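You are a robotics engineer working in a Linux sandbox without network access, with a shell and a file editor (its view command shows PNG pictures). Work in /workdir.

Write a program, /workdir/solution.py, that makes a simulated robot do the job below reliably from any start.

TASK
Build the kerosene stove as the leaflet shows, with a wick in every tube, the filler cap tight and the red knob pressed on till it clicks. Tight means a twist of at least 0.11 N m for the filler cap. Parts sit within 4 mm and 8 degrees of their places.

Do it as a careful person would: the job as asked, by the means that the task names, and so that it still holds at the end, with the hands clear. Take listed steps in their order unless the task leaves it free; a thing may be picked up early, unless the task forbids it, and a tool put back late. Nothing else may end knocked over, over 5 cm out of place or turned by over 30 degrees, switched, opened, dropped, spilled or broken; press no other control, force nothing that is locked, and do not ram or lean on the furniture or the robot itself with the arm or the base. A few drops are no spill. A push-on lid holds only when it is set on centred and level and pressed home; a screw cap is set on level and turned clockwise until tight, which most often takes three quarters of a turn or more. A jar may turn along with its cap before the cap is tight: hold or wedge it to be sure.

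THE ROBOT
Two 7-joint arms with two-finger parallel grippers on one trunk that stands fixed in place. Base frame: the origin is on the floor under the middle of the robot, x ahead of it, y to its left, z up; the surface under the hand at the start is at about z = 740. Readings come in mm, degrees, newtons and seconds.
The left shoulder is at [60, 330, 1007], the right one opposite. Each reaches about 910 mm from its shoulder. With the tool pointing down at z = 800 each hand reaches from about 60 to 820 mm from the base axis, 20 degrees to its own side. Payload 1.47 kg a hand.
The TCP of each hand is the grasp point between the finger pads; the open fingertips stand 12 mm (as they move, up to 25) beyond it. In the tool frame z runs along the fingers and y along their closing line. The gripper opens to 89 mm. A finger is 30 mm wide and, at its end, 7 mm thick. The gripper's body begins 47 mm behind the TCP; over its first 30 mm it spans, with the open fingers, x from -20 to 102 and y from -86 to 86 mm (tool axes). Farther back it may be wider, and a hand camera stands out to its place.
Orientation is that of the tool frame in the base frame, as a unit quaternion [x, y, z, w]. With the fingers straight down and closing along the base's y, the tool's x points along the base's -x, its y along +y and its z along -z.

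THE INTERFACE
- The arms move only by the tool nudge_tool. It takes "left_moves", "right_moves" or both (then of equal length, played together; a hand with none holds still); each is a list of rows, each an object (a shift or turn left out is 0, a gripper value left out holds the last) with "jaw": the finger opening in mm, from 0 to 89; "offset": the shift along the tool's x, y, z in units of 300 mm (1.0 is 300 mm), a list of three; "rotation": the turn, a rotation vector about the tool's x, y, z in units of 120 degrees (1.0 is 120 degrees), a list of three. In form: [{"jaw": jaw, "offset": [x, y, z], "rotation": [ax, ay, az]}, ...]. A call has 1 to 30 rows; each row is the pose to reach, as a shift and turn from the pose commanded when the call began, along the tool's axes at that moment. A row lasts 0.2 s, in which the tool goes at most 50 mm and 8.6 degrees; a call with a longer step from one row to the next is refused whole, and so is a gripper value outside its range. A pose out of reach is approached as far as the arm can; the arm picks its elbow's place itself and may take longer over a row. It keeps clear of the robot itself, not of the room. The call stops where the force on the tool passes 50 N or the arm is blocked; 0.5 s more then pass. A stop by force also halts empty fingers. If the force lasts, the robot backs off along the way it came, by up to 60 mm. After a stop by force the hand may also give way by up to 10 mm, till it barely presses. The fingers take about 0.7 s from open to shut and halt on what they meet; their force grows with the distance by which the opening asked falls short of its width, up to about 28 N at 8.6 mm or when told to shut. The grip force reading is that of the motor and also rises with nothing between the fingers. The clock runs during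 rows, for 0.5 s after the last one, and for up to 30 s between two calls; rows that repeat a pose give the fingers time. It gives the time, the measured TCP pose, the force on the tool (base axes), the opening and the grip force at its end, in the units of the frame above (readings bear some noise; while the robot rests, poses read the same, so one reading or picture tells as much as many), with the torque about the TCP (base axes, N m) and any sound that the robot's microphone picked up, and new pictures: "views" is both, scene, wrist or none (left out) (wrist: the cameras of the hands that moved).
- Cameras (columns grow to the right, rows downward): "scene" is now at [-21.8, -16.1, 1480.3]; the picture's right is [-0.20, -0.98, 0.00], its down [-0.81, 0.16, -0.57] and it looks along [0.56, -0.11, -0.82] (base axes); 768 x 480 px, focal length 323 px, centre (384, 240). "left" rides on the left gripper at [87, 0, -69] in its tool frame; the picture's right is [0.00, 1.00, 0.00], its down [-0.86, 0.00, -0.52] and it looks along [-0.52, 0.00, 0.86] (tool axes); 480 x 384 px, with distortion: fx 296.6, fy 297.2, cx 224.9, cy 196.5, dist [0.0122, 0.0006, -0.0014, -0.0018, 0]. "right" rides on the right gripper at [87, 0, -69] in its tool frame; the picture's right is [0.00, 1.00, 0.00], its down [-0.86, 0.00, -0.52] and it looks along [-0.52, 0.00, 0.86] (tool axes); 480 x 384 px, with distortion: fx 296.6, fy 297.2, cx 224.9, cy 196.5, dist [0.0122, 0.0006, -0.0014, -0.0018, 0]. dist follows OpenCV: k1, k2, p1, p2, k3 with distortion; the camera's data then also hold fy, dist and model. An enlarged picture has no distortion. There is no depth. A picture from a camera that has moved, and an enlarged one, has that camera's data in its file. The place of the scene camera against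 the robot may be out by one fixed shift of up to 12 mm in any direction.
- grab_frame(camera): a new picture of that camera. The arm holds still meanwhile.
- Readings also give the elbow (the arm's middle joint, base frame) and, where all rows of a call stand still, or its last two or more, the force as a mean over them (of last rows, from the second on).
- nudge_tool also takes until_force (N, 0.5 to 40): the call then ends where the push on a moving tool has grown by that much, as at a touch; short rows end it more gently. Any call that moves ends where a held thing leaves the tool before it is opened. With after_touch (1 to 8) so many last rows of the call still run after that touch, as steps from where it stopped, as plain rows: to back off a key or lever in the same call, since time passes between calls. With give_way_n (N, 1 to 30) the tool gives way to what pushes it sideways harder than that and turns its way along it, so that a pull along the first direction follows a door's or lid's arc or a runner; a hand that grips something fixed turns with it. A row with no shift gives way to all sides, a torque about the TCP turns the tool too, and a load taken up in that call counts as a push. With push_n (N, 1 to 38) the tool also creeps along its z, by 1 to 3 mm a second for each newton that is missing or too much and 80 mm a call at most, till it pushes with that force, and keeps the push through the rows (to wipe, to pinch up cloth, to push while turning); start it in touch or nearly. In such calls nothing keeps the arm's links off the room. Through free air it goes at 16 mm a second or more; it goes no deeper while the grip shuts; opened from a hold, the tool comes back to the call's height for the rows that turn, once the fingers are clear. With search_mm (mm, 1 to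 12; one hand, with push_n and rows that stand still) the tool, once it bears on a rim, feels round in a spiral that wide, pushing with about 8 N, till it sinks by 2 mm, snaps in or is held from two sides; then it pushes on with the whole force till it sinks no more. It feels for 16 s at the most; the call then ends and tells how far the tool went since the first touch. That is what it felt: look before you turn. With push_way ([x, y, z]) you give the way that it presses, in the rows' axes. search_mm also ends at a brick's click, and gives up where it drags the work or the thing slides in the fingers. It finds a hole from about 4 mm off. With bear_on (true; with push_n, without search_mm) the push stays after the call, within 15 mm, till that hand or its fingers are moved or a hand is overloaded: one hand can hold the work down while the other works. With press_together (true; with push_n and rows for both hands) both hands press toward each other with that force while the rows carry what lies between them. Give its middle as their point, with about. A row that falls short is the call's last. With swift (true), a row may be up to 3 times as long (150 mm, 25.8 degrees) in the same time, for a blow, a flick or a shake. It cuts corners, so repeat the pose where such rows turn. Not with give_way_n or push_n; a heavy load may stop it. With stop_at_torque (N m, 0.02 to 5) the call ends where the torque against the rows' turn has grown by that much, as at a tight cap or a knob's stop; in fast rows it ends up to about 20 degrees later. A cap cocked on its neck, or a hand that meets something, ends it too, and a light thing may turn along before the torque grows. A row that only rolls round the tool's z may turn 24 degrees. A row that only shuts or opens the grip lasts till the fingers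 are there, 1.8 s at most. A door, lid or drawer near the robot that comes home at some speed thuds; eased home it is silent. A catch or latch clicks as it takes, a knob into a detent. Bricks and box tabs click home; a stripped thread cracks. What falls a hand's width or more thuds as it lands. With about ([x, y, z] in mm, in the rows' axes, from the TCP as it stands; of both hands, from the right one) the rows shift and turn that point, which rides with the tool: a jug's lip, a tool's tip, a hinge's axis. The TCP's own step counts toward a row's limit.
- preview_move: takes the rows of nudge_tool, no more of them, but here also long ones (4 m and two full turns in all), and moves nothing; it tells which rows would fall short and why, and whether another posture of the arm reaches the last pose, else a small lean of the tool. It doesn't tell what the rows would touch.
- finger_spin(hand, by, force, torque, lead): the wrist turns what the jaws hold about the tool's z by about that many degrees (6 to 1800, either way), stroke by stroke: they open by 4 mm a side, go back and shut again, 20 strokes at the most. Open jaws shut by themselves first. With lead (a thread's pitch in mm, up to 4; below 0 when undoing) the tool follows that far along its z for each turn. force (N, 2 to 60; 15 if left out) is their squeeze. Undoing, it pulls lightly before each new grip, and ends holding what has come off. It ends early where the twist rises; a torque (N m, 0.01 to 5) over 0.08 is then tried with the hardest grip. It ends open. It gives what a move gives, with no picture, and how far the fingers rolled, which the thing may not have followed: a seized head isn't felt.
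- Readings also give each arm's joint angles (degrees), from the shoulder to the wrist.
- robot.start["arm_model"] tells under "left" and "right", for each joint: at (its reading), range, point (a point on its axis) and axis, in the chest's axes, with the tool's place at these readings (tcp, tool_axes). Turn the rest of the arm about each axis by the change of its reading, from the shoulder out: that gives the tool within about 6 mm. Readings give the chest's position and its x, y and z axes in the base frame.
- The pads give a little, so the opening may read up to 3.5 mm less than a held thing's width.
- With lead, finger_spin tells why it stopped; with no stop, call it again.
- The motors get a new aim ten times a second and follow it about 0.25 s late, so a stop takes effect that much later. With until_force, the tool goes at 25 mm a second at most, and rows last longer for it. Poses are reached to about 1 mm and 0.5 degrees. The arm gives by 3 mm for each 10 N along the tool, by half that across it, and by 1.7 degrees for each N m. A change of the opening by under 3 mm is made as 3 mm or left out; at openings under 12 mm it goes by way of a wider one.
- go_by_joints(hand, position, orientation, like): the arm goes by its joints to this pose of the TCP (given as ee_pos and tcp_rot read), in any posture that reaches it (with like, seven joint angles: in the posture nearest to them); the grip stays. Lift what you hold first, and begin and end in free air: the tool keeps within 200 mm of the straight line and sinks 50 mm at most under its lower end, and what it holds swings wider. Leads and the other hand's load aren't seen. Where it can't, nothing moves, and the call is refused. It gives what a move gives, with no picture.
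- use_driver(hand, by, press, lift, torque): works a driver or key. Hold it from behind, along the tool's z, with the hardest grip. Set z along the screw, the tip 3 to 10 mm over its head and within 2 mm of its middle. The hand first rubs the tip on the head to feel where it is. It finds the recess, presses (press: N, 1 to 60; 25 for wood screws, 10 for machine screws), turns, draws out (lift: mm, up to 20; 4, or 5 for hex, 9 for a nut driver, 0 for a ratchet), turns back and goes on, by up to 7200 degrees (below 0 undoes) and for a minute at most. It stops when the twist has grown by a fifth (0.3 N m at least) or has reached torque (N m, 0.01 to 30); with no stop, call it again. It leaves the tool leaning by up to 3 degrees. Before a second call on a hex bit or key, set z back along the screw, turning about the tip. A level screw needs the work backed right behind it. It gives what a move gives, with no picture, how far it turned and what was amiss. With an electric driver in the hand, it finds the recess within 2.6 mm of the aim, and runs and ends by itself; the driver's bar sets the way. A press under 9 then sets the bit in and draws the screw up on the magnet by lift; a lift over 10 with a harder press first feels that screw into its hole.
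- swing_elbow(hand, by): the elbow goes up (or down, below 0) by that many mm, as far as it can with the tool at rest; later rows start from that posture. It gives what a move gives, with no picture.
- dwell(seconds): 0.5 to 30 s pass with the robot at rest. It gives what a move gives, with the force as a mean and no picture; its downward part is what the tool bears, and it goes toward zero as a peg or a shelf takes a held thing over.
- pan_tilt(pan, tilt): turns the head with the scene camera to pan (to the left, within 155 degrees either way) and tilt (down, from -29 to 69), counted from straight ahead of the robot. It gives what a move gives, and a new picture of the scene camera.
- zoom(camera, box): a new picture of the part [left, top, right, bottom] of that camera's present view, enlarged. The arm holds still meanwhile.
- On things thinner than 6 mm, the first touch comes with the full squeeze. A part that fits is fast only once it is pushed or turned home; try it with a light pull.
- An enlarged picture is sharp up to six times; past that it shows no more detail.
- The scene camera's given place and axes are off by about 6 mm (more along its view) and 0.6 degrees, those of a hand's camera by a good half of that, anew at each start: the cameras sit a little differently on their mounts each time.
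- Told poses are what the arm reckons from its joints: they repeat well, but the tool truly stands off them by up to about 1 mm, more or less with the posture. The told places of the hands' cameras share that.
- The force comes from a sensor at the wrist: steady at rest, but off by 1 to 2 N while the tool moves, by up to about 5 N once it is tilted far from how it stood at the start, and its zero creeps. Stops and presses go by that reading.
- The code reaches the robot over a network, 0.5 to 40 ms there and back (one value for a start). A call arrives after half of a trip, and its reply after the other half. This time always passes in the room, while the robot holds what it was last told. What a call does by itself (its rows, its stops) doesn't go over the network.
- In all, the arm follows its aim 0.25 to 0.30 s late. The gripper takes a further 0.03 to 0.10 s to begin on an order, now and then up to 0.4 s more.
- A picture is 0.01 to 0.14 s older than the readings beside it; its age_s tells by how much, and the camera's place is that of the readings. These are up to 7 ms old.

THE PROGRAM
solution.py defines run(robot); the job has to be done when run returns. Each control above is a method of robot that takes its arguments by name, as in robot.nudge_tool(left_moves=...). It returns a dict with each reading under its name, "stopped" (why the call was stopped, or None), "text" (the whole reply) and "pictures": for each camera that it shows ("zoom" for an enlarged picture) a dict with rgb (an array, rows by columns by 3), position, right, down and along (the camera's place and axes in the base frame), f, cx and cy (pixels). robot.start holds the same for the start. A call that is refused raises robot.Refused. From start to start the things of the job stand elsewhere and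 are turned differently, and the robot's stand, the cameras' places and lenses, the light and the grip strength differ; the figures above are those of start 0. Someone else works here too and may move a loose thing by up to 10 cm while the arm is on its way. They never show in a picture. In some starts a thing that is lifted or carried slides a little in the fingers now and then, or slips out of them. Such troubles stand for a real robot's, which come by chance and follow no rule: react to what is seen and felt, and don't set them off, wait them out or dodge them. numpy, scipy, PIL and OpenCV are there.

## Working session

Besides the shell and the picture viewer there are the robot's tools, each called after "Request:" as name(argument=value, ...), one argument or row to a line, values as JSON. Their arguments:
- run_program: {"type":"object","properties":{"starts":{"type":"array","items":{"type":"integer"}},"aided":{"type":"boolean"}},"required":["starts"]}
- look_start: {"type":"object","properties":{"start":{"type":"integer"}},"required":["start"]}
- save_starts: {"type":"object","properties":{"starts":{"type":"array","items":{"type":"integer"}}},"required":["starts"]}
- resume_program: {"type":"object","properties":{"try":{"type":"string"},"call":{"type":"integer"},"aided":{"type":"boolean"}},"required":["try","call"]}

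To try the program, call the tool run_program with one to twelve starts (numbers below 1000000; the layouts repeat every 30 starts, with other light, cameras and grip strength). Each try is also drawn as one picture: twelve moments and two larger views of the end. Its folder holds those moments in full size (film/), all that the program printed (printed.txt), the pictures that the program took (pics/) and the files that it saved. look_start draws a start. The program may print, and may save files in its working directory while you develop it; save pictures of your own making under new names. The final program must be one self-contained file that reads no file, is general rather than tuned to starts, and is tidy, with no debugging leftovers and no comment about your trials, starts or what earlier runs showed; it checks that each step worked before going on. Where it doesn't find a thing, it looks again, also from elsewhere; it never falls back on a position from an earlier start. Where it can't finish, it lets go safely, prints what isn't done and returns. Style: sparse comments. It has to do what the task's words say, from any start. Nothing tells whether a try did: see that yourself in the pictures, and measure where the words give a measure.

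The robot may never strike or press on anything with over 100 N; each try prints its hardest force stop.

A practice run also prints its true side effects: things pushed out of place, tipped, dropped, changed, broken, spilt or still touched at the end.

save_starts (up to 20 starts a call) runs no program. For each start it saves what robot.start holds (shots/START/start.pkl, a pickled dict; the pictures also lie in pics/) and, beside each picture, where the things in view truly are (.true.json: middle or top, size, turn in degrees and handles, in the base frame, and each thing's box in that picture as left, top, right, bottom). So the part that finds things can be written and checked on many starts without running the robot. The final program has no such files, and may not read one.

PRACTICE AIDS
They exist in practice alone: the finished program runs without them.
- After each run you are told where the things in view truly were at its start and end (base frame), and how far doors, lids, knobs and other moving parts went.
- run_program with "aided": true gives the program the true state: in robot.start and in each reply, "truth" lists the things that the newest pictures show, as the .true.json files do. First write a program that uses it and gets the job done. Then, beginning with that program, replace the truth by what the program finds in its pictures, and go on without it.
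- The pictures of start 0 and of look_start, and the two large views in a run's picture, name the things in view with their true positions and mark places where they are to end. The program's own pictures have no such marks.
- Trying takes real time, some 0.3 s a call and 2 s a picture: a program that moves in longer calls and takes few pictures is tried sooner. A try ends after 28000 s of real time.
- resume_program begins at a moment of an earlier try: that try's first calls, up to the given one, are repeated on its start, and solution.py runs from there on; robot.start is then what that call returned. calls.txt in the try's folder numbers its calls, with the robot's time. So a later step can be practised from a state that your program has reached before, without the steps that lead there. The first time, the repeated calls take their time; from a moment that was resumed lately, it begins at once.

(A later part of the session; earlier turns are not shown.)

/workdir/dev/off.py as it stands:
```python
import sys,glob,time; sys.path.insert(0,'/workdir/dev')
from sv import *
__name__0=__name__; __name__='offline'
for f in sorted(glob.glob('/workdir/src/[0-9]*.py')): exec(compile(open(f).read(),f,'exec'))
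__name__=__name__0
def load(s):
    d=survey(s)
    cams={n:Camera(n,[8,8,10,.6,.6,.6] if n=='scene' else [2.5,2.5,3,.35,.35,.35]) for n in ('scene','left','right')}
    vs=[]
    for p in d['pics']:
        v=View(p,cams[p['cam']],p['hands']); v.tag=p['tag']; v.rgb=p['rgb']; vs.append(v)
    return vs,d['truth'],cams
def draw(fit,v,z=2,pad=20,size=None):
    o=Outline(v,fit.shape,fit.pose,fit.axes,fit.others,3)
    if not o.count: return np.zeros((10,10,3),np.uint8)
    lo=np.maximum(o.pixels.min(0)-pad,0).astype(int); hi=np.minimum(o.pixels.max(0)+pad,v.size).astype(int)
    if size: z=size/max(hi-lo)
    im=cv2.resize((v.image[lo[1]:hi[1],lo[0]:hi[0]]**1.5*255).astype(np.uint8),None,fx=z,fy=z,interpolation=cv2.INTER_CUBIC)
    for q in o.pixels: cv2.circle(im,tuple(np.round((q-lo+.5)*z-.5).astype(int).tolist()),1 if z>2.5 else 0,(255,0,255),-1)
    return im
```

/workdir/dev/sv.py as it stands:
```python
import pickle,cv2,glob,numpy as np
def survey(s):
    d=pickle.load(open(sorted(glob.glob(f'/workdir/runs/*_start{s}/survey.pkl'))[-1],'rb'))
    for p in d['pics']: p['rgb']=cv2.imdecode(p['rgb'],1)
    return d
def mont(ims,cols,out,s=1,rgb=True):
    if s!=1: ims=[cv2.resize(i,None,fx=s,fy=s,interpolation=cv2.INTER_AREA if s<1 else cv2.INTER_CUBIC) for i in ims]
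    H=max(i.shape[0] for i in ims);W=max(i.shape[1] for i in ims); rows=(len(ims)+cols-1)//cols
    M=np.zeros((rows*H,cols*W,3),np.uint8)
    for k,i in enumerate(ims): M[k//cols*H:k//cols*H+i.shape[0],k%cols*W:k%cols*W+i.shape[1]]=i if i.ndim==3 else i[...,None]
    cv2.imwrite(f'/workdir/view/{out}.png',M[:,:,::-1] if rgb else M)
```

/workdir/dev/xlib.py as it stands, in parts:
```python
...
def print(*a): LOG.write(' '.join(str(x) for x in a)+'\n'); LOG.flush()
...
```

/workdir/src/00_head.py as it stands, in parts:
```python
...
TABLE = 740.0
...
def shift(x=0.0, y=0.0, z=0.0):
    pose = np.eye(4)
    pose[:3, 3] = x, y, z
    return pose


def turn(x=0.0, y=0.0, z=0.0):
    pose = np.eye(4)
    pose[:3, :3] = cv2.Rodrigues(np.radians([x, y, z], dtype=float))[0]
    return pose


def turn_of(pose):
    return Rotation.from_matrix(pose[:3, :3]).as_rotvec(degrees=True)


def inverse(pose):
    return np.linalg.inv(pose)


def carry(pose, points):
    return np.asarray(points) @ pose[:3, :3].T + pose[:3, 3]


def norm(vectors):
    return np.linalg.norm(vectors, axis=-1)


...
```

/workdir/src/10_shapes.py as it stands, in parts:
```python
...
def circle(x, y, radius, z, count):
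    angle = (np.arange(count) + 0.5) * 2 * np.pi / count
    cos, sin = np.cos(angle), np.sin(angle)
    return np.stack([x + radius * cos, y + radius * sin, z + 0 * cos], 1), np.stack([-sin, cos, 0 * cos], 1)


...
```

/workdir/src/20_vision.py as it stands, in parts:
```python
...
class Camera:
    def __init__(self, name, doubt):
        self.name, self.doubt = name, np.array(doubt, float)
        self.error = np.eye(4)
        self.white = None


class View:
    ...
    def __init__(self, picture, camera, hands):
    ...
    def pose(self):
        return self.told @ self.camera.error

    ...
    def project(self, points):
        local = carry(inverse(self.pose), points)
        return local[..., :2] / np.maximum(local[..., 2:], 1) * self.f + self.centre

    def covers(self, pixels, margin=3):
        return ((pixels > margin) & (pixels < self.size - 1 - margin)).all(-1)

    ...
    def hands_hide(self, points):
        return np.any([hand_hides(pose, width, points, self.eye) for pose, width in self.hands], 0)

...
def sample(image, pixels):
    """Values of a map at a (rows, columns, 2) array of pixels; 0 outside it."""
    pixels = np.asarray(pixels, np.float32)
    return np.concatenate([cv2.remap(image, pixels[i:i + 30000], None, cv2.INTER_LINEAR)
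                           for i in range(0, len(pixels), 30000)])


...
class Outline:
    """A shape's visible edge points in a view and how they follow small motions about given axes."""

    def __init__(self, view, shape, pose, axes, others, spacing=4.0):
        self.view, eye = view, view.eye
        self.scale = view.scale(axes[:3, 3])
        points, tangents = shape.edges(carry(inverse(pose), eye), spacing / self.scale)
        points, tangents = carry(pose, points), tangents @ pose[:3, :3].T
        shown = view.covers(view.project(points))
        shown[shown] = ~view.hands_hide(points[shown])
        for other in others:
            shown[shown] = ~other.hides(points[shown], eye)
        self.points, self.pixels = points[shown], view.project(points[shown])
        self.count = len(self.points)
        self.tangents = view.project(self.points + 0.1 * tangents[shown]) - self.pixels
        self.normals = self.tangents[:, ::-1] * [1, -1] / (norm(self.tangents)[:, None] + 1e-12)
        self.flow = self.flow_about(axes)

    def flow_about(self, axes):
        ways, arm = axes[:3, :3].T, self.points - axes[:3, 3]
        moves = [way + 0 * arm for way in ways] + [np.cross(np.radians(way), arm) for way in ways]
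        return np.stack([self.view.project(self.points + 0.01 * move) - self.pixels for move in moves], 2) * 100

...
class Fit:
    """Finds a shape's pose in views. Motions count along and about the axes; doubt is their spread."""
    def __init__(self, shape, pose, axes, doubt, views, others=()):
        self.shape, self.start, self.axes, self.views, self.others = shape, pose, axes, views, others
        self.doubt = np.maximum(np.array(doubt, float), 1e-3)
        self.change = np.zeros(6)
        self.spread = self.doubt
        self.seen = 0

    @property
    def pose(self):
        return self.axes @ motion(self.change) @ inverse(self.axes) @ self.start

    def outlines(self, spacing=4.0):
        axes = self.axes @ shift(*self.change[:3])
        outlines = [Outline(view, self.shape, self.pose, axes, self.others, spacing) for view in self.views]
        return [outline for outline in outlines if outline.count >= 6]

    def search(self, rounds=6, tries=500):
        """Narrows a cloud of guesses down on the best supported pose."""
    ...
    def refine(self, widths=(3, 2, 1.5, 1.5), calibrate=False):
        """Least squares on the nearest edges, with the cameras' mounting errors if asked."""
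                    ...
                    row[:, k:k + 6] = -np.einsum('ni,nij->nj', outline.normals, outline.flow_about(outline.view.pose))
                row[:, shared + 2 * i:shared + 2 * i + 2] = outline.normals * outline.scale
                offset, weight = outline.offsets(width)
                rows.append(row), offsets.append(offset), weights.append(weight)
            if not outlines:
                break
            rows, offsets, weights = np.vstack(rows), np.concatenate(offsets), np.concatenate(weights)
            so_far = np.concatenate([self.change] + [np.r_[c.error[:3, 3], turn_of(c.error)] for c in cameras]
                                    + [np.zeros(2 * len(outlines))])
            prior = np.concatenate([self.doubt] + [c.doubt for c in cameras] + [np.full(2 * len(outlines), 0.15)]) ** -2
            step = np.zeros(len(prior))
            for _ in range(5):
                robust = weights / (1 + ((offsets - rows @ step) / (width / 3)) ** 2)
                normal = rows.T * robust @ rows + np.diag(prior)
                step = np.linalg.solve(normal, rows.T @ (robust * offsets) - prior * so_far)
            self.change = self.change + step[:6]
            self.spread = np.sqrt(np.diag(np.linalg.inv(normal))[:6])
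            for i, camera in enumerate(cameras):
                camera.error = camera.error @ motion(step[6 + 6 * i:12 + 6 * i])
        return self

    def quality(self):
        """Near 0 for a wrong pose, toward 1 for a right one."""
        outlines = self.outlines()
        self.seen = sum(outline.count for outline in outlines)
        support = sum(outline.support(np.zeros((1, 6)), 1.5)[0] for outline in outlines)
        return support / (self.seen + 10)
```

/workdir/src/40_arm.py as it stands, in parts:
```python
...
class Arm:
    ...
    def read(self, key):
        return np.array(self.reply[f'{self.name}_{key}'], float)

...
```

View /workdir/view/a.png

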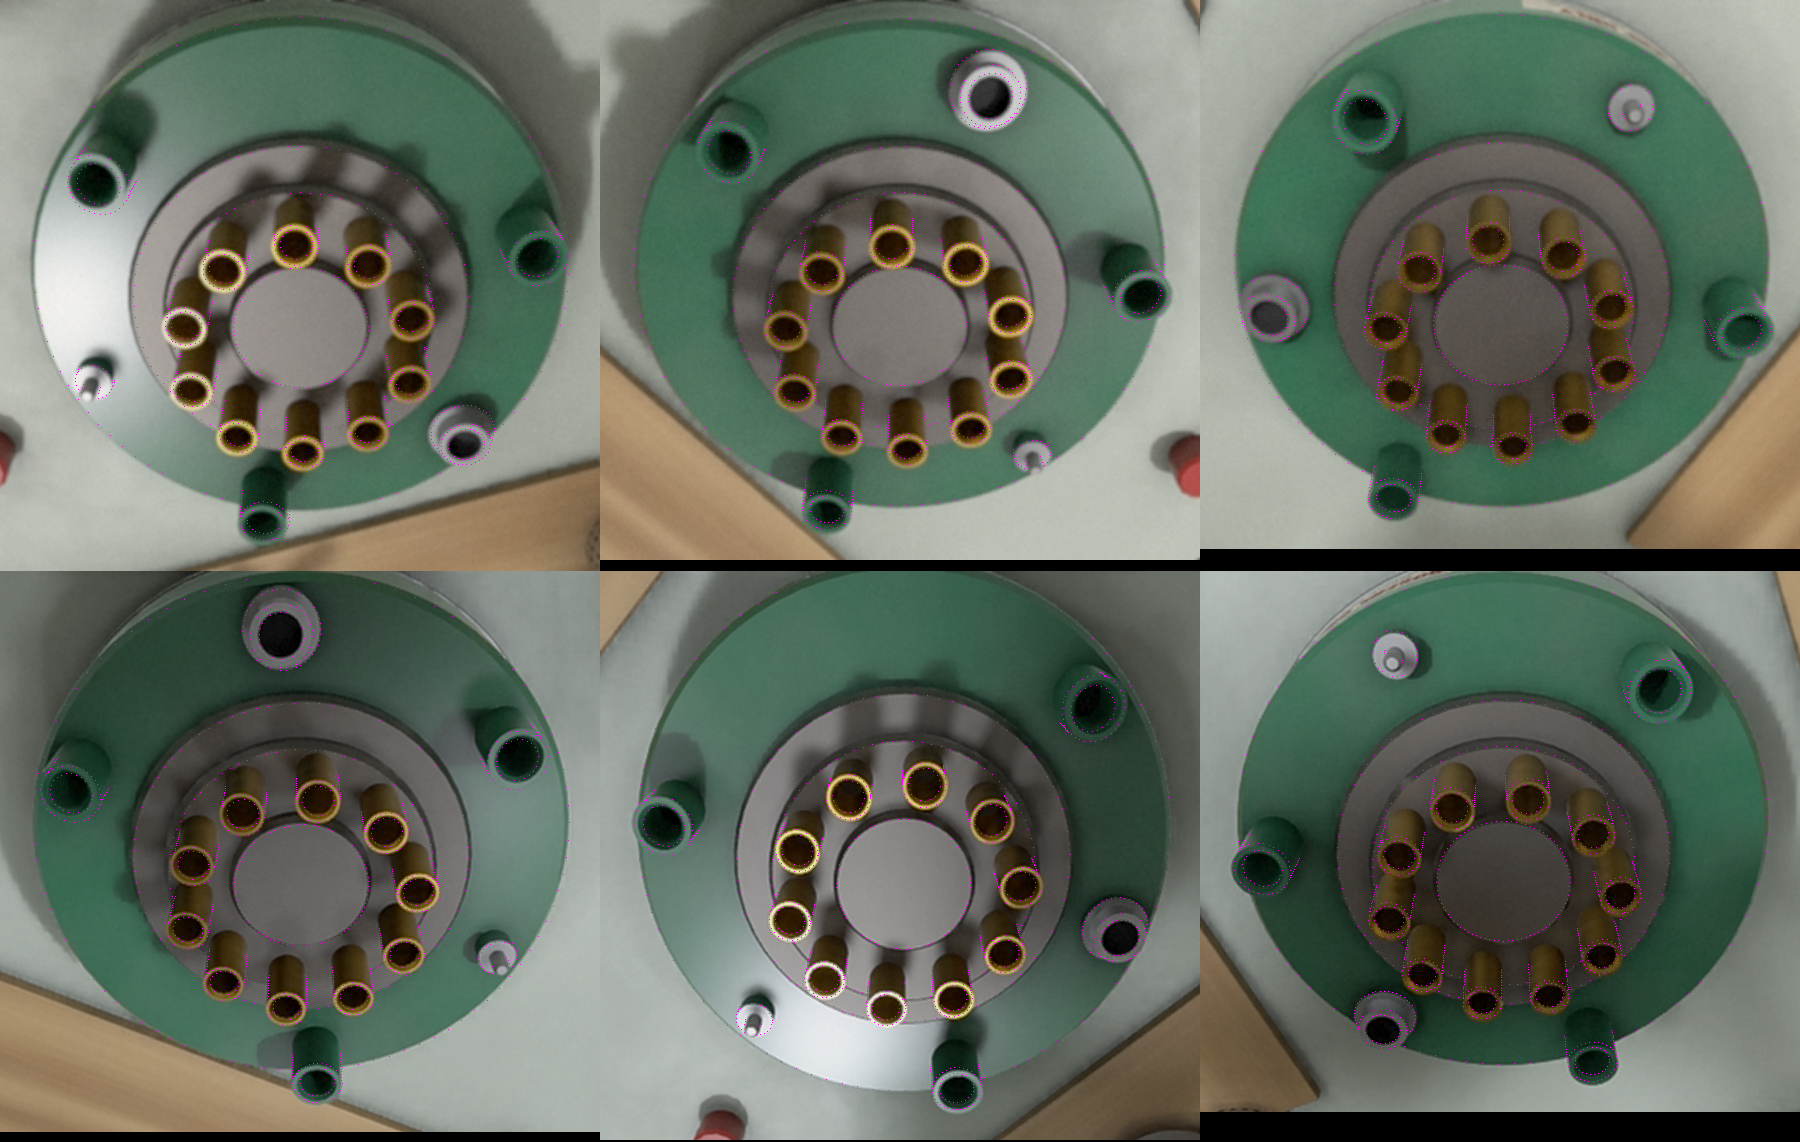

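```bash
cd /workdir; cat > dev/t2.py <<'EOF'
exec(open('/workdir/dev/off.py').read())
for s in (33,38,39,41):
    vs,tr,cams=load(s); t=[t for t in tr if t['name']=='stove tank'][0]
    T=shift(t['centre'][0],t['centre'][1],740)@turn(z=t['yaw']-90)
    for v in vs:
        if v.tag in('tankz','park'):
            f=Fit(TANK,T,T@shift(z=80),[6,6,6,.5,.5,1],[v]).search().refine()
            f.doubt=np.array([20,20,20,3,3,3.]); f.refine((3,2,2,1.5,1.5))
            e=inverse(v.pose)@T@inverse(f.pose)@v.pose
            c=carry(inverse(v.pose),(T@shift(z=80))[:3,3]); 
            print(s,v.camera.name,v.tag,e[:3,3].round(1),turn_of(e),'at',c.round(0),'dpos',(carry(inverse(v.pose),(f.pose@shift(z=80))[:3,3])-c).round(1),round(float(f.quality()),2),f.spread[:4])
EOF
python3 dev/t2.py
```

```text
33 left park [-2.9  4.2 -6.2] [ 0.63 -0.1  -1.32] at [158. 176. 570.] dpos [-0.1  5.8  3.9] 0.42 [0.7  2.   1.77 0.36]
33 left tankz [-1.4 -3.6 -0.3] [ 0.08  0.26 -0.35] at [ -1. -30. 360.] dpos [-0.1  4.2  0.3] 0.75 [0.15 0.16 0.24 0.1 ]
33 left tankz [-3.7 -3.9 -1. ] [ 0.07  0.03 -0.34] at [ -1. -29. 359.] dpos [3.7 4.4 1. ] 0.79 [0.16 0.15 0.24 0.1 ]
33 left tankz [-2.7 -2.4  0.7] [-0.14 -0.01 -0.26] at [  1. -28. 360.] dpos [ 2.9  1.5 -0.8] 0.77 [0.15 0.15 0.23 0.1 ]
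33 right park [-12.1   2.8   2.3] [ 0.33  0.68 -0.59] at [-155.  193.  584.] dpos [ 3.2 -1.  -5.1] 0.51 [0.52 1.6  1.4  0.31]
33 right tankz [-4.6  0.5  1.3] [-0.05  0.3  -0.47] at [ -1. -28. 361.] dpos [ 2.9 -0.8 -1.3] 0.8 [0.15 0.15 0.22 0.1 ]
33 right tankz [-3.4 -0.   1.1] [ 0.15  0.42 -0.38] at [  0. -80. 353.] dpos [ 1.3  1.  -0.9] 0.78 [0.15 0.14 0.23 0.09]
33 right tankz [-3.4  0.2  2.1] [-0.09  0.48 -0.35] at [ -0. -29. 361.] dpos [ 0.6 -0.8 -2.1] 0.76 [0.15 0.15 0.23 0.1 ]
38 left park [ 3.9  0.4 -4. ] [-0.08 -0.22 -0.2 ] at [185. 136. 550.] dpos [-2.2 -0.5  3.5] 0.49 [1.16 0.61 1.21 0.36]
38 left tankz [ 1.1 -3.  -3.6] [-0.39 -0.01  0.06] at [ -2. -29. 359.] dpos [-1.   0.6  3.4] 0.81 [0.15 0.15 0.22 0.09]
38 left tankz [ 0.1 -0.6 -2.2] [-0.55 -0.02  0.08] at [ -1. -28. 360.] dpos [ 0.  -2.9  2. ] 0.81 [0.15 0.15 0.22 0.09]
38 left tankz [ 3.   0.  -2.2] [-0.44  0.1   0.16] at [  2. -28. 359.] dpos [-3.8 -2.8  2. ] 0.8 [0.15 0.15 0.22 0.1 ]
38 right park [ 4.9 14.4 -4.2] [ 0.96 -0.22  0.46] at [-187.  232.  606.] dpos [-0.8 -2.8  1.2] 0.43 [2.52 0.75 2.03 0.44]
38 right tankz [0.1 0.4 4.6] [-0.39 -0.08  0.17] at [ -0. -30. 361.] dpos [ 0.3 -2.8 -4.8] 0.8 [0.15 0.15 0.22 0.09]
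38 right tankz [1.7 1.1 3.9] [ 0.13 -0.13  0.21] at [ -1. -31. 360.] dpos [-0.9 -0.2 -3.8] 0.77 [0.15 0.15 0.21 0.1 ]
38 right tankz [2.6 1.2 4.7] [-0.01  0.1   0.25] at [ -0. -31. 361.] dpos [-3.3 -1.3 -4.7] 0.76 [0.15 0.15 0.22 0.09]
39 left park [ 2.2 -3.9  5.6] [-0.34 -0.24  0.05] at [392. 171. 573.] dpos [ 0.4  0.2 -6.2] 0.38 [2.17 2.26 2.1  0.44]
39 left tankz [-1.   1.   5.3] [-0.16 -0.29 -0.33] at [ -1. -29. 361.] dpos [ 3.  -1.9 -5.4] 0.77 [0.15 0.18 0.23 0.09]
39 left tankz [-0.6  2.4  5. ] [-0.05 -0.3  -0.2 ] at [ -0. -82. 351.] dpos [ 2.7 -2.8 -5.1] 0.82 [0.15 0.15 0.2  0.09]
39 left tankz [-0.5  1.7  4.9] [-0.07 -0.25 -0.27] at [  2. -29. 361.] dpos [ 2.2 -2.2 -5. ] 0.75 [0.17 0.15 0.22 0.08]
39 right park [ 2.5 -2.3 26.7] [-0.57 -1.   -0.32] at [-393.  194.  585.] dpos [  6.2  -5.5 -18. ] 0.16 [3.61 4.23 3.66 0.79]
39 right tankz [4.3 1.  7.8] [-0.11 -0.2   0.21] at [  1. -24. 362.] dpos [-3.1 -1.6 -7.9] 0.76 [0.16 0.16 0.22 0.09]
39 right tankz [ 2.3 -1.   7.6] [-0.27 -0.18  0.23] at [ -2. -83. 351.] dpos [-1.5 -0.6 -8. ] 0.83 [0.15 0.15 0.21 0.1 ]
39 right tankz [ 5.7 -1.1  7.6] [-0.26 -0.36  0.17] at [  3. -28. 360.] dpos [-3.6 -0.5 -7.7] 0.72 [0.18 0.15 0.23 0.08]
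41 left park [3.  4.2 7.7] [ 0.45 -0.11 -0.26] at [288.  75. 511.] dpos [-2.4  1.  -8.9] 0.52 [0.79 0.76 1.   0.23]
41 left tankz [-0.1 -2.6 10. ] [0.09 0.33 0.13] at [ -1. -30. 360.] dpos [-1.9  3.2 -9.9] 0.8 [0.15 0.15 0.21 0.08]
41 left tankz [-0.5 -0.5 10.4] [0.14 0.09 0.1 ] at [ -1. -27. 360.] dpos [ -0.1   1.3 -10.3] 0.77 [0.15 0.15 0.19 0.1 ]
41 left tankz [ 0.5 -1.  11. ] [-0.    0.28  0.12] at [  1. -27. 360.] dpos [ -2.3   1.  -11. ] 0.78 [0.15 0.15 0.21 0.09]
41 right park [ 5.6 10.7 -1.9] [ 1.01 -0.41  0.37] at [-289.  293.  644.] dpos [ 0.9  2.6 -1.1] 0.3 [2.66 1.28 1.86 0.62]
41 right tankz [-2.5 -1.3 -0.4] [ 0.09  0.26 -0.07] at [  1. -25. 362.] dpos [0.9 1.9 0.5] 0.76 [0.18 0.15 0.23 0.08]
41 right tankz [-2.8  0.1 -0.8] [ 0.52  0.31 -0.1 ] at [ -2. -33. 359.] dpos [0.9 3.2 1.1] 0.78 [0.15 0.15 0.19 0.1 ]
41 right tankz [-1.7 -1.8 -0.1] [ 0.13  0.28 -0.06] at [  2. -28. 361.] dpos [-0.1  2.6  0.2] 0.73 [0.15 0.19 0.23 0.08]
```

```bash
cd /workdir; python3 - <<'EOF'
t=open('src/20_vision.py').read()
t=t.replace('''    def __init__(self, name, doubt):
        self.name, self.doubt = name, np.array(doubt, float)
''','''    def __init__(self, name):
        self.name = name
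        self.doubt = np.array([9, 9, 14, 0.6, 0.6, 0.6] if name == 'scene' else [2.5, 2.5, 5, 0.3, 0.3, 0.3])
''')
t=t.replace("def __init__(self, view, shape, pose, axes, others, spacing=4.0):","def __init__(self, view, shape, pose, axes, others, spacing, slip):")
t=t.replace('''        self.points, self.pixels = points[shown], view.project(points[shown])
        self.count = len(self.points)
        self.tangents = view.project(self.points + 0.1 * tangents[shown]) - self.pixels
''','''        self.points, self.count = points[shown], shown.sum()
        self.pixels = view.project(self.points) + slip * self.scale
        self.tangents = view.project(self.points + 0.1 * tangents[shown]) - view.project(self.points)
''').replace("return np.stack([self.view.project(self.points + 0.01 * move) - self.pixels for move in moves], 2) * 100",
"pixels = self.view.project(self.points)\n        return np.stack([self.view.project(self.points + 0.01 * move) - pixels for move in moves], 2) * 100")
t=t.replace("        self.seen = 0\n","        self.slips = {view: np.zeros(2) for view in views}\n        self.seen = 0\n")
t=t.replace("outlines = [Outline(view, self.shape, self.pose, axes, self.others, spacing) for view in self.views]","outlines = [Outline(view, self.shape, self.pose, axes, self.others, spacing, self.slips[view])\n                    for view in self.views]")
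t=t.replace('''                                    + [np.zeros(2 * len(outlines))])
            prior = np.concatenate([self.doubt] + [c.doubt for c in cameras] + [np.full(2 * len(outlines), 0.15)]) ** -2
''','''                                    + [self.slips[outline.view] for outline in outlines])
            play = [[0.2 + 0.002 * norm(outline.view.eye - self.axes[:3, 3])] * 2 for outline in outlines]
            prior = np.concatenate([self.doubt] + [c.doubt for c in cameras] + play) ** -2
''').replace('''            for i, camera in enumerate(cameras):
''','''            for outline, slip in zip(outlines, step[shared:].reshape(-1, 2)):
                self.slips[outline.view] += slip
            for i, camera in enumerate(cameras):
''').replace("return support / (self.seen + 10)","return float(support / (self.seen + 10))")
open('src/20_vision.py','w').write(t)
t=open('dev/off.py').read()
t=t.replace("Camera(n,[8,8,10,.6,.6,.6] if n=='scene' else [2.5,2.5,3,.35,.35,.35])","Camera(n)").replace("fit.others,3)","fit.others,3,fit.slips.get(v,np.zeros(2)))")
t+='''
def calibrated(s):
    vs,tr,cams=load(s); t=[t for t in tr if t['name']=='stove tank'][0]
    T=shift(t['centre'][0],t['centre'][1],740)@turn(z=t['yaw']-90)
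    try:
        for c,e in zip(cams.values(),pickle.load(open(f'/workdir/dev/cal{s}.pkl','rb'))): c.error=e
    except FileNotFoundError:
        f=Fit(TANK,T,T@shift(z=80),[6,6,0,0,0,1],[v for v in vs if v.tag=='tankz']).refine((8,6,4,3,2,1.5),True); T2=f.pose
        g=Fit(TANK,T2,T2@shift(z=80),[15,15,0,0,0,1],vs[1:5]).search(8)
        cams['scene'].error=inverse(vs[0].told)@T2@inverse(g.pose)@vs[0].told
        g=Fit(TANK,T2,T2@shift(z=80),[0]*6,vs[1:5]).refine((4,3,2,1.5,1.5),True); e=cams['scene'].error
        print(s,f.change[[0,1,5]],round(f.quality(),2),round(g.quality(),2),e[:3,3],turn_of(e))
        pickle.dump([c.error for c in cams.values()],open(f'/workdir/dev/cal{s}.pkl','wb'))
    return vs,tr,cams,T
'''
open('dev/off.py','w').write(t)
EOF
cat > dev/t3.py <<'EOF'
exec(open('/workdir/dev/off.py').read())
ims=[]
for s in range(30,42):
    vs,tr,cams,T=calibrated(s)
    if s==35:
        v=vs[1]; uv=np.array([(308,29),(692,15),(708,278),(365,298)],float)
        def P(x): return carry(shift(x[0],x[1],740)@turn(z=x[2])@turn(y=x[3]),[[0,x[4]/2,x[5]],[0,-x[4]/2,x[5]],[0,-x[4]/2,0],[0,x[4]/2,0]])
        from scipy.optimize import least_squares
        r=least_squares(lambda x:(v.project(P(x))-uv).ravel(),[700,150,0,20,400,300]); print('leaflet',r.x,r.fun)
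        x=r.x; L=shift(x[0],x[1],740)@turn(z=x[2])@turn(y=x[3])
        g=np.stack(np.meshgrid(np.arange(330,-20,-.5),np.arange(230,-230,-.5),indexing='ij'),-1)
        im=sample(v.rgb,v.project(carry(L,np.dstack([0*g[...,0],g[...,1],g[...,0]])))); mont([im],1,'a')
EOF
python3 dev/t3.py
```

```text
30 [-0.45  0.17 -0.28] 0.78 0.69 [ 0.17 -0.31  7.66] [ 0.15 -0.25 -0.2 ]
31 [-0.13 -0.27  0.04] 0.77 0.67 [-2.99  4.5  11.88] [ 0.51 -0.29 -0.18]
32 [-0.87  0.6   0.31] 0.8 0.69 [-6.29  2.06 14.66] [0.27 0.23 0.2 ]
33 [ 1.5   0.34 -0.44] 0.78 0.7 [3.41 6.67 9.08] [0.14 0.09 0.31]
34 [ 0.62 -0.07  0.14] 0.79 0.71 [ 6.6   3.64 10.9 ] [ 0.44 -0.22  0.34]
35 [ 0.59 -0.83 -0.05] 0.8 0.71 [ 5.43  2.11 10.75] [ 0.4  -0.05 -0.21]
leaflet [795.79 193.53  -0.59  30.07 421.29 301.31] [ 0.02  0.4  -0.51 -0.38  0.58  0.58 -0.04 -0.6 ]
36 [-0.92 -1.09 -0.21] 0.78 0.71 [ 1.57 -8.04  5.06] [ 0.7  -0.24 -0.25]
37 [-0.76 -0.07  0.13] 0.79 0.67 [-4.98 -4.87 -3.1 ] [ 0.09  0.16 -0.82]
38 [-1.61  0.45  0.11] 0.8 0.67 [ 6.55 -4.82  3.61] [ 0.66 -0.47  0.08]
39 [-0.21  0.37  0.18] 0.78 0.68 [-10.9    1.96   6.12] [-0.11 -0.35 -1.09]
40 [-0.21 -1.24  0.46] 0.81 0.72 [6.74 2.27 2.62] [ 0.02 -0.25 -0.15]
41 [ 0.79 -0.38 -0.16] 0.77 0.7 [2.06 1.87 9.49] [ 0.23  0.33 -0.11]
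```

View /workdir/view/a.png

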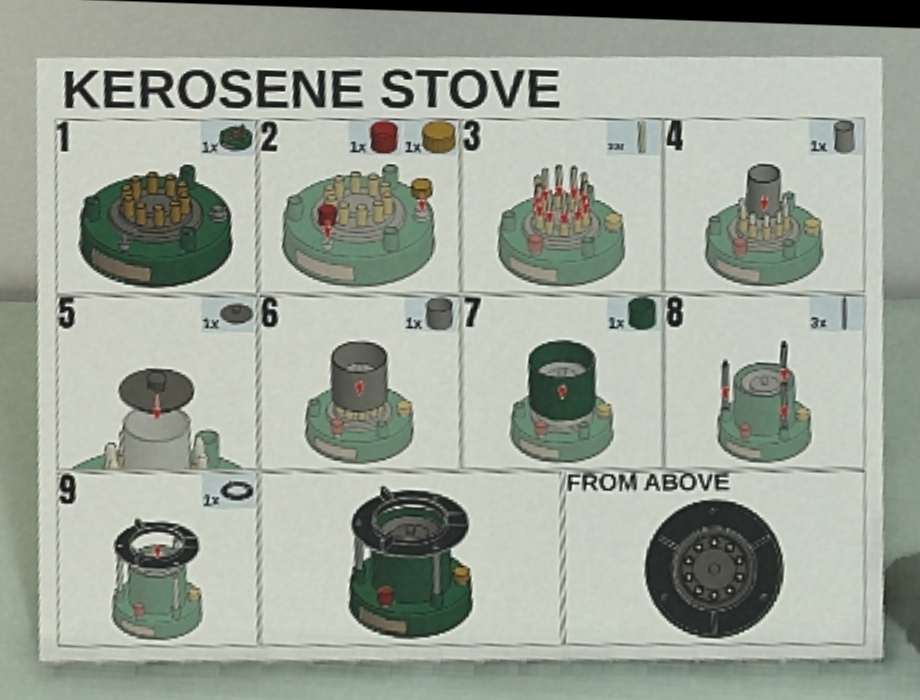

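```bash
cd /workdir; cat >> src/20_vision.py <<'EOF'

def balance(camera, views, middle):
    """Takes the colour of the table's top as the camera's white."""
    x, y = np.meshgrid(np.arange(-170, 171, 10.0), np.arange(-550, 551, 10.0))
    points = np.stack([x + middle[0], y + middle[1], 0 * x + TABLE], -1)
    camera.white, tones = None, []
    for view in views:
        if view.camera is camera:
            pixels = view.project(points)
            tones.append(sample(view.tones(), pixels)[view.covers(pixels)])
    tones = np.vstack(tones)
    tones = tones[(np.abs(tones[:, 0] + 0.1) < 0.3) & (np.abs(tones[:, 1] - 0.1) < 0.4)]
    camera.white = np.median(tones[tones[:, 2] > np.percentile(tones[:, 2], 35)], 0)

EOF
cat > dev/t4.py <<'EOF'
exec(open('/workdir/dev/off.py').read())
from collections import defaultdict
D=defaultdict(list); ims=[]
for s in range(30,42):
    vs,tr,cams,T=calibrated(s)
    vs=[v for v in vs[1:] if v.tag!='tankz']
    for c in cams.values(): balance(c,vs,T[:3,3])
    print(s,[c.white for c in cams.values()])
    P=defaultdict(list)
    P['tank']=list(carry(T,circle(0,0,82,55,12)[0])); P['tankmid']=list(carry(T,circle(0,0,15,79,4)[0]))
    for t in tr:
        c=np.array(t['centre']); n=t['name']
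        if n=='wick': P['wick'].append(c+[0,0,15]); P['holder'].append(c+[0,0,-22]); P['wood'].append(c+[90,0,-27]) if c[1]<T[1,3]+240 else 0
        if n=='stove leg': P['leg'].append(c+[0,0,20]); P['legholder'].append(c+[0,0,-60])
        if n=='flame spreader': P['spreader']+=list(circle(c[0],c[1],22,759,8)[0])
        for k,r in (('inner sleeve',27),('outer sleeve',53),('heat shield',68)):
            if n==k: P[k]+=list(circle(c[0],c[1],r,c[2],12)[0])
    for v in vs:
        to=v.tones()
        for k,p in P.items():
            p=np.array(p); px=v.project(p); ok=v.covers(px)&~v.hands_hide(p)
            D[k]+=list(sample(to,px[None])[0][ok])
    if s in (30,33,38):
        for i in (2,5,11):
            to=vs[i].tones(); ims.append(np.hstack([np.clip(128+110*to[...,k],0,255).astype(np.uint8)[:384,-480:] for k in range(3)]))
for k,d in D.items(): print(k,np.percentile(d,[10,25,50,75,90],0).T.round(2).tolist())
mont(ims[:2]+ims[4:6]+ims[7:],2,'a',.66)
EOF
python3 dev/t4.py
```

```text
30 [array([-0.05,  0.14, -0.46], dtype=float32), array([-0.04,  0.18, -0.56], dtype=float32), array([-0.05,  0.18, -0.63], dtype=float32)]
31 [array([-0.07,  0.07, -0.53], dtype=float32), array([-0.02,  0.16, -0.62], dtype=float32), array([-0.14,  0.08, -0.72], dtype=float32)]
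32 [array([-0.05,  0.16, -0.49], dtype=float32), array([-0.04,  0.16, -0.49], dtype=float32), array([-0.05,  0.17, -0.64], dtype=float32)]
33 [array([-0.07,  0.05, -0.45], dtype=float32), array([-0.03,  0.08, -0.52], dtype=float32), array([-0.05,  0.08, -0.67], dtype=float32)]
34 [array([-0.07,  0.1 , -0.35], dtype=float32), array([-0.04,  0.11, -0.32], dtype=float32), array([-0.04,  0.12, -0.59], dtype=float32)]
35 [array([-0.08,  0.1 , -0.32], dtype=float32), array([-0.05,  0.14, -0.39], dtype=float32), array([-0.05,  0.15, -0.29], dtype=float32)]
36 [array([-0.06,  0.09, -0.39], dtype=float32), array([-0.02,  0.12, -0.46], dtype=float32), array([-0.03,  0.11, -0.65], dtype=float32)]
37 [array([-0.05,  0.07, -0.29], dtype=float32), array([ 0.  ,  0.11, -0.42], dtype=float32), array([-0.03,  0.08, -0.45], dtype=float32)]
38 [array([-0.1 ,  0.07, -0.5 ], dtype=float32), array([-0.06,  0.08, -0.48], dtype=float32), array([-0.04,  0.11, -0.53], dtype=float32)]
39 [array([-0.07,  0.09, -0.45], dtype=float32), array([-0.02,  0.13, -0.56], dtype=float32), array([-0.06,  0.1 , -0.7 ], dtype=float32)]
40 [array([-0.05,  0.09, -0.36], dtype=float32), array([-0.06,  0.11, -0.41], dtype=float32), array([ 0.  ,  0.16, -0.42], dtype=float32)]
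41 [array([-0.05,  0.13, -0.46], dtype=float32), array([-0.02,  0.14, -0.36], dtype=float32), array([ 0.01,  0.17, -0.57], dtype=float32)]
tank [[-0.7, -0.63, -0.52, -0.28, -0.02], [0.03, 0.14, 0.21, 0.25, 0.36], [-1.02, -0.72, -0.56, -0.43, -0.27]]
tankmid [[0.05, 0.08, 0.09, 0.12, 0.14], [-0.08, -0.04, -0.01, 0.02, 0.08], [-1.02, -0.94, -0.77, -0.36, -0.15]]
wick [[0.06, 0.08, 0.11, 0.13, 0.15], [0.0, 0.02, 0.04, 0.08, 0.1], [-0.48, -0.38, -0.27, -0.15, -0.08]]
holder [[0.14, 0.23, 0.33, 0.43, 0.51], [0.05, 0.12, 0.23, 0.44, 0.63], [-1.28, -1.08, -0.76, -0.58, -0.39]]
wood [[0.05, 0.1, 0.24, 0.27, 0.29], [-0.09, -0.04, 0.21, 0.27, 0.3], [-1.2, -0.42, -0.05, 0.04, 0.12]]
inner sleeve [[-0.04, -0.0, 0.04, 0.17, 0.25], [-0.02, 0.01, 0.05, 0.14, 0.3], [-1.25, -0.96, -0.72, -0.56, -0.46]]
outer sleeve [[0.01, 0.05, 0.13, 0.24, 0.28], [-0.0, 0.04, 0.14, 0.26, 0.34], [-1.27, -1.07, -0.88, -0.73, -0.54]]
heat shield [[-0.58, -0.46, -0.33, -0.16, 0.02], [0.11, 0.19, 0.28, 0.35, 0.47], [-1.44, -1.16, -0.91, -0.71, -0.54]]
spreader [[0.03, 0.06, 0.08, 0.09, 0.1], [-0.07, -0.05, -0.03, 0.0, 0.04], [-1.07, -0.93, -0.77, -0.54, -0.31]]
leg [[0.01, 0.04, 0.06, 0.09, 0.12], [0.02, 0.04, 0.06, 0.09, 0.13], [-0.74, -0.69, -0.6, -0.52, -0.43]]
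legholder [[0.24, 0.37, 0.43, 0.46, 0.51], [0.15, 0.3, 0.45, 0.52, 0.63], [-1.42, -1.22, -0.97, -0.82, -0.6]]
```

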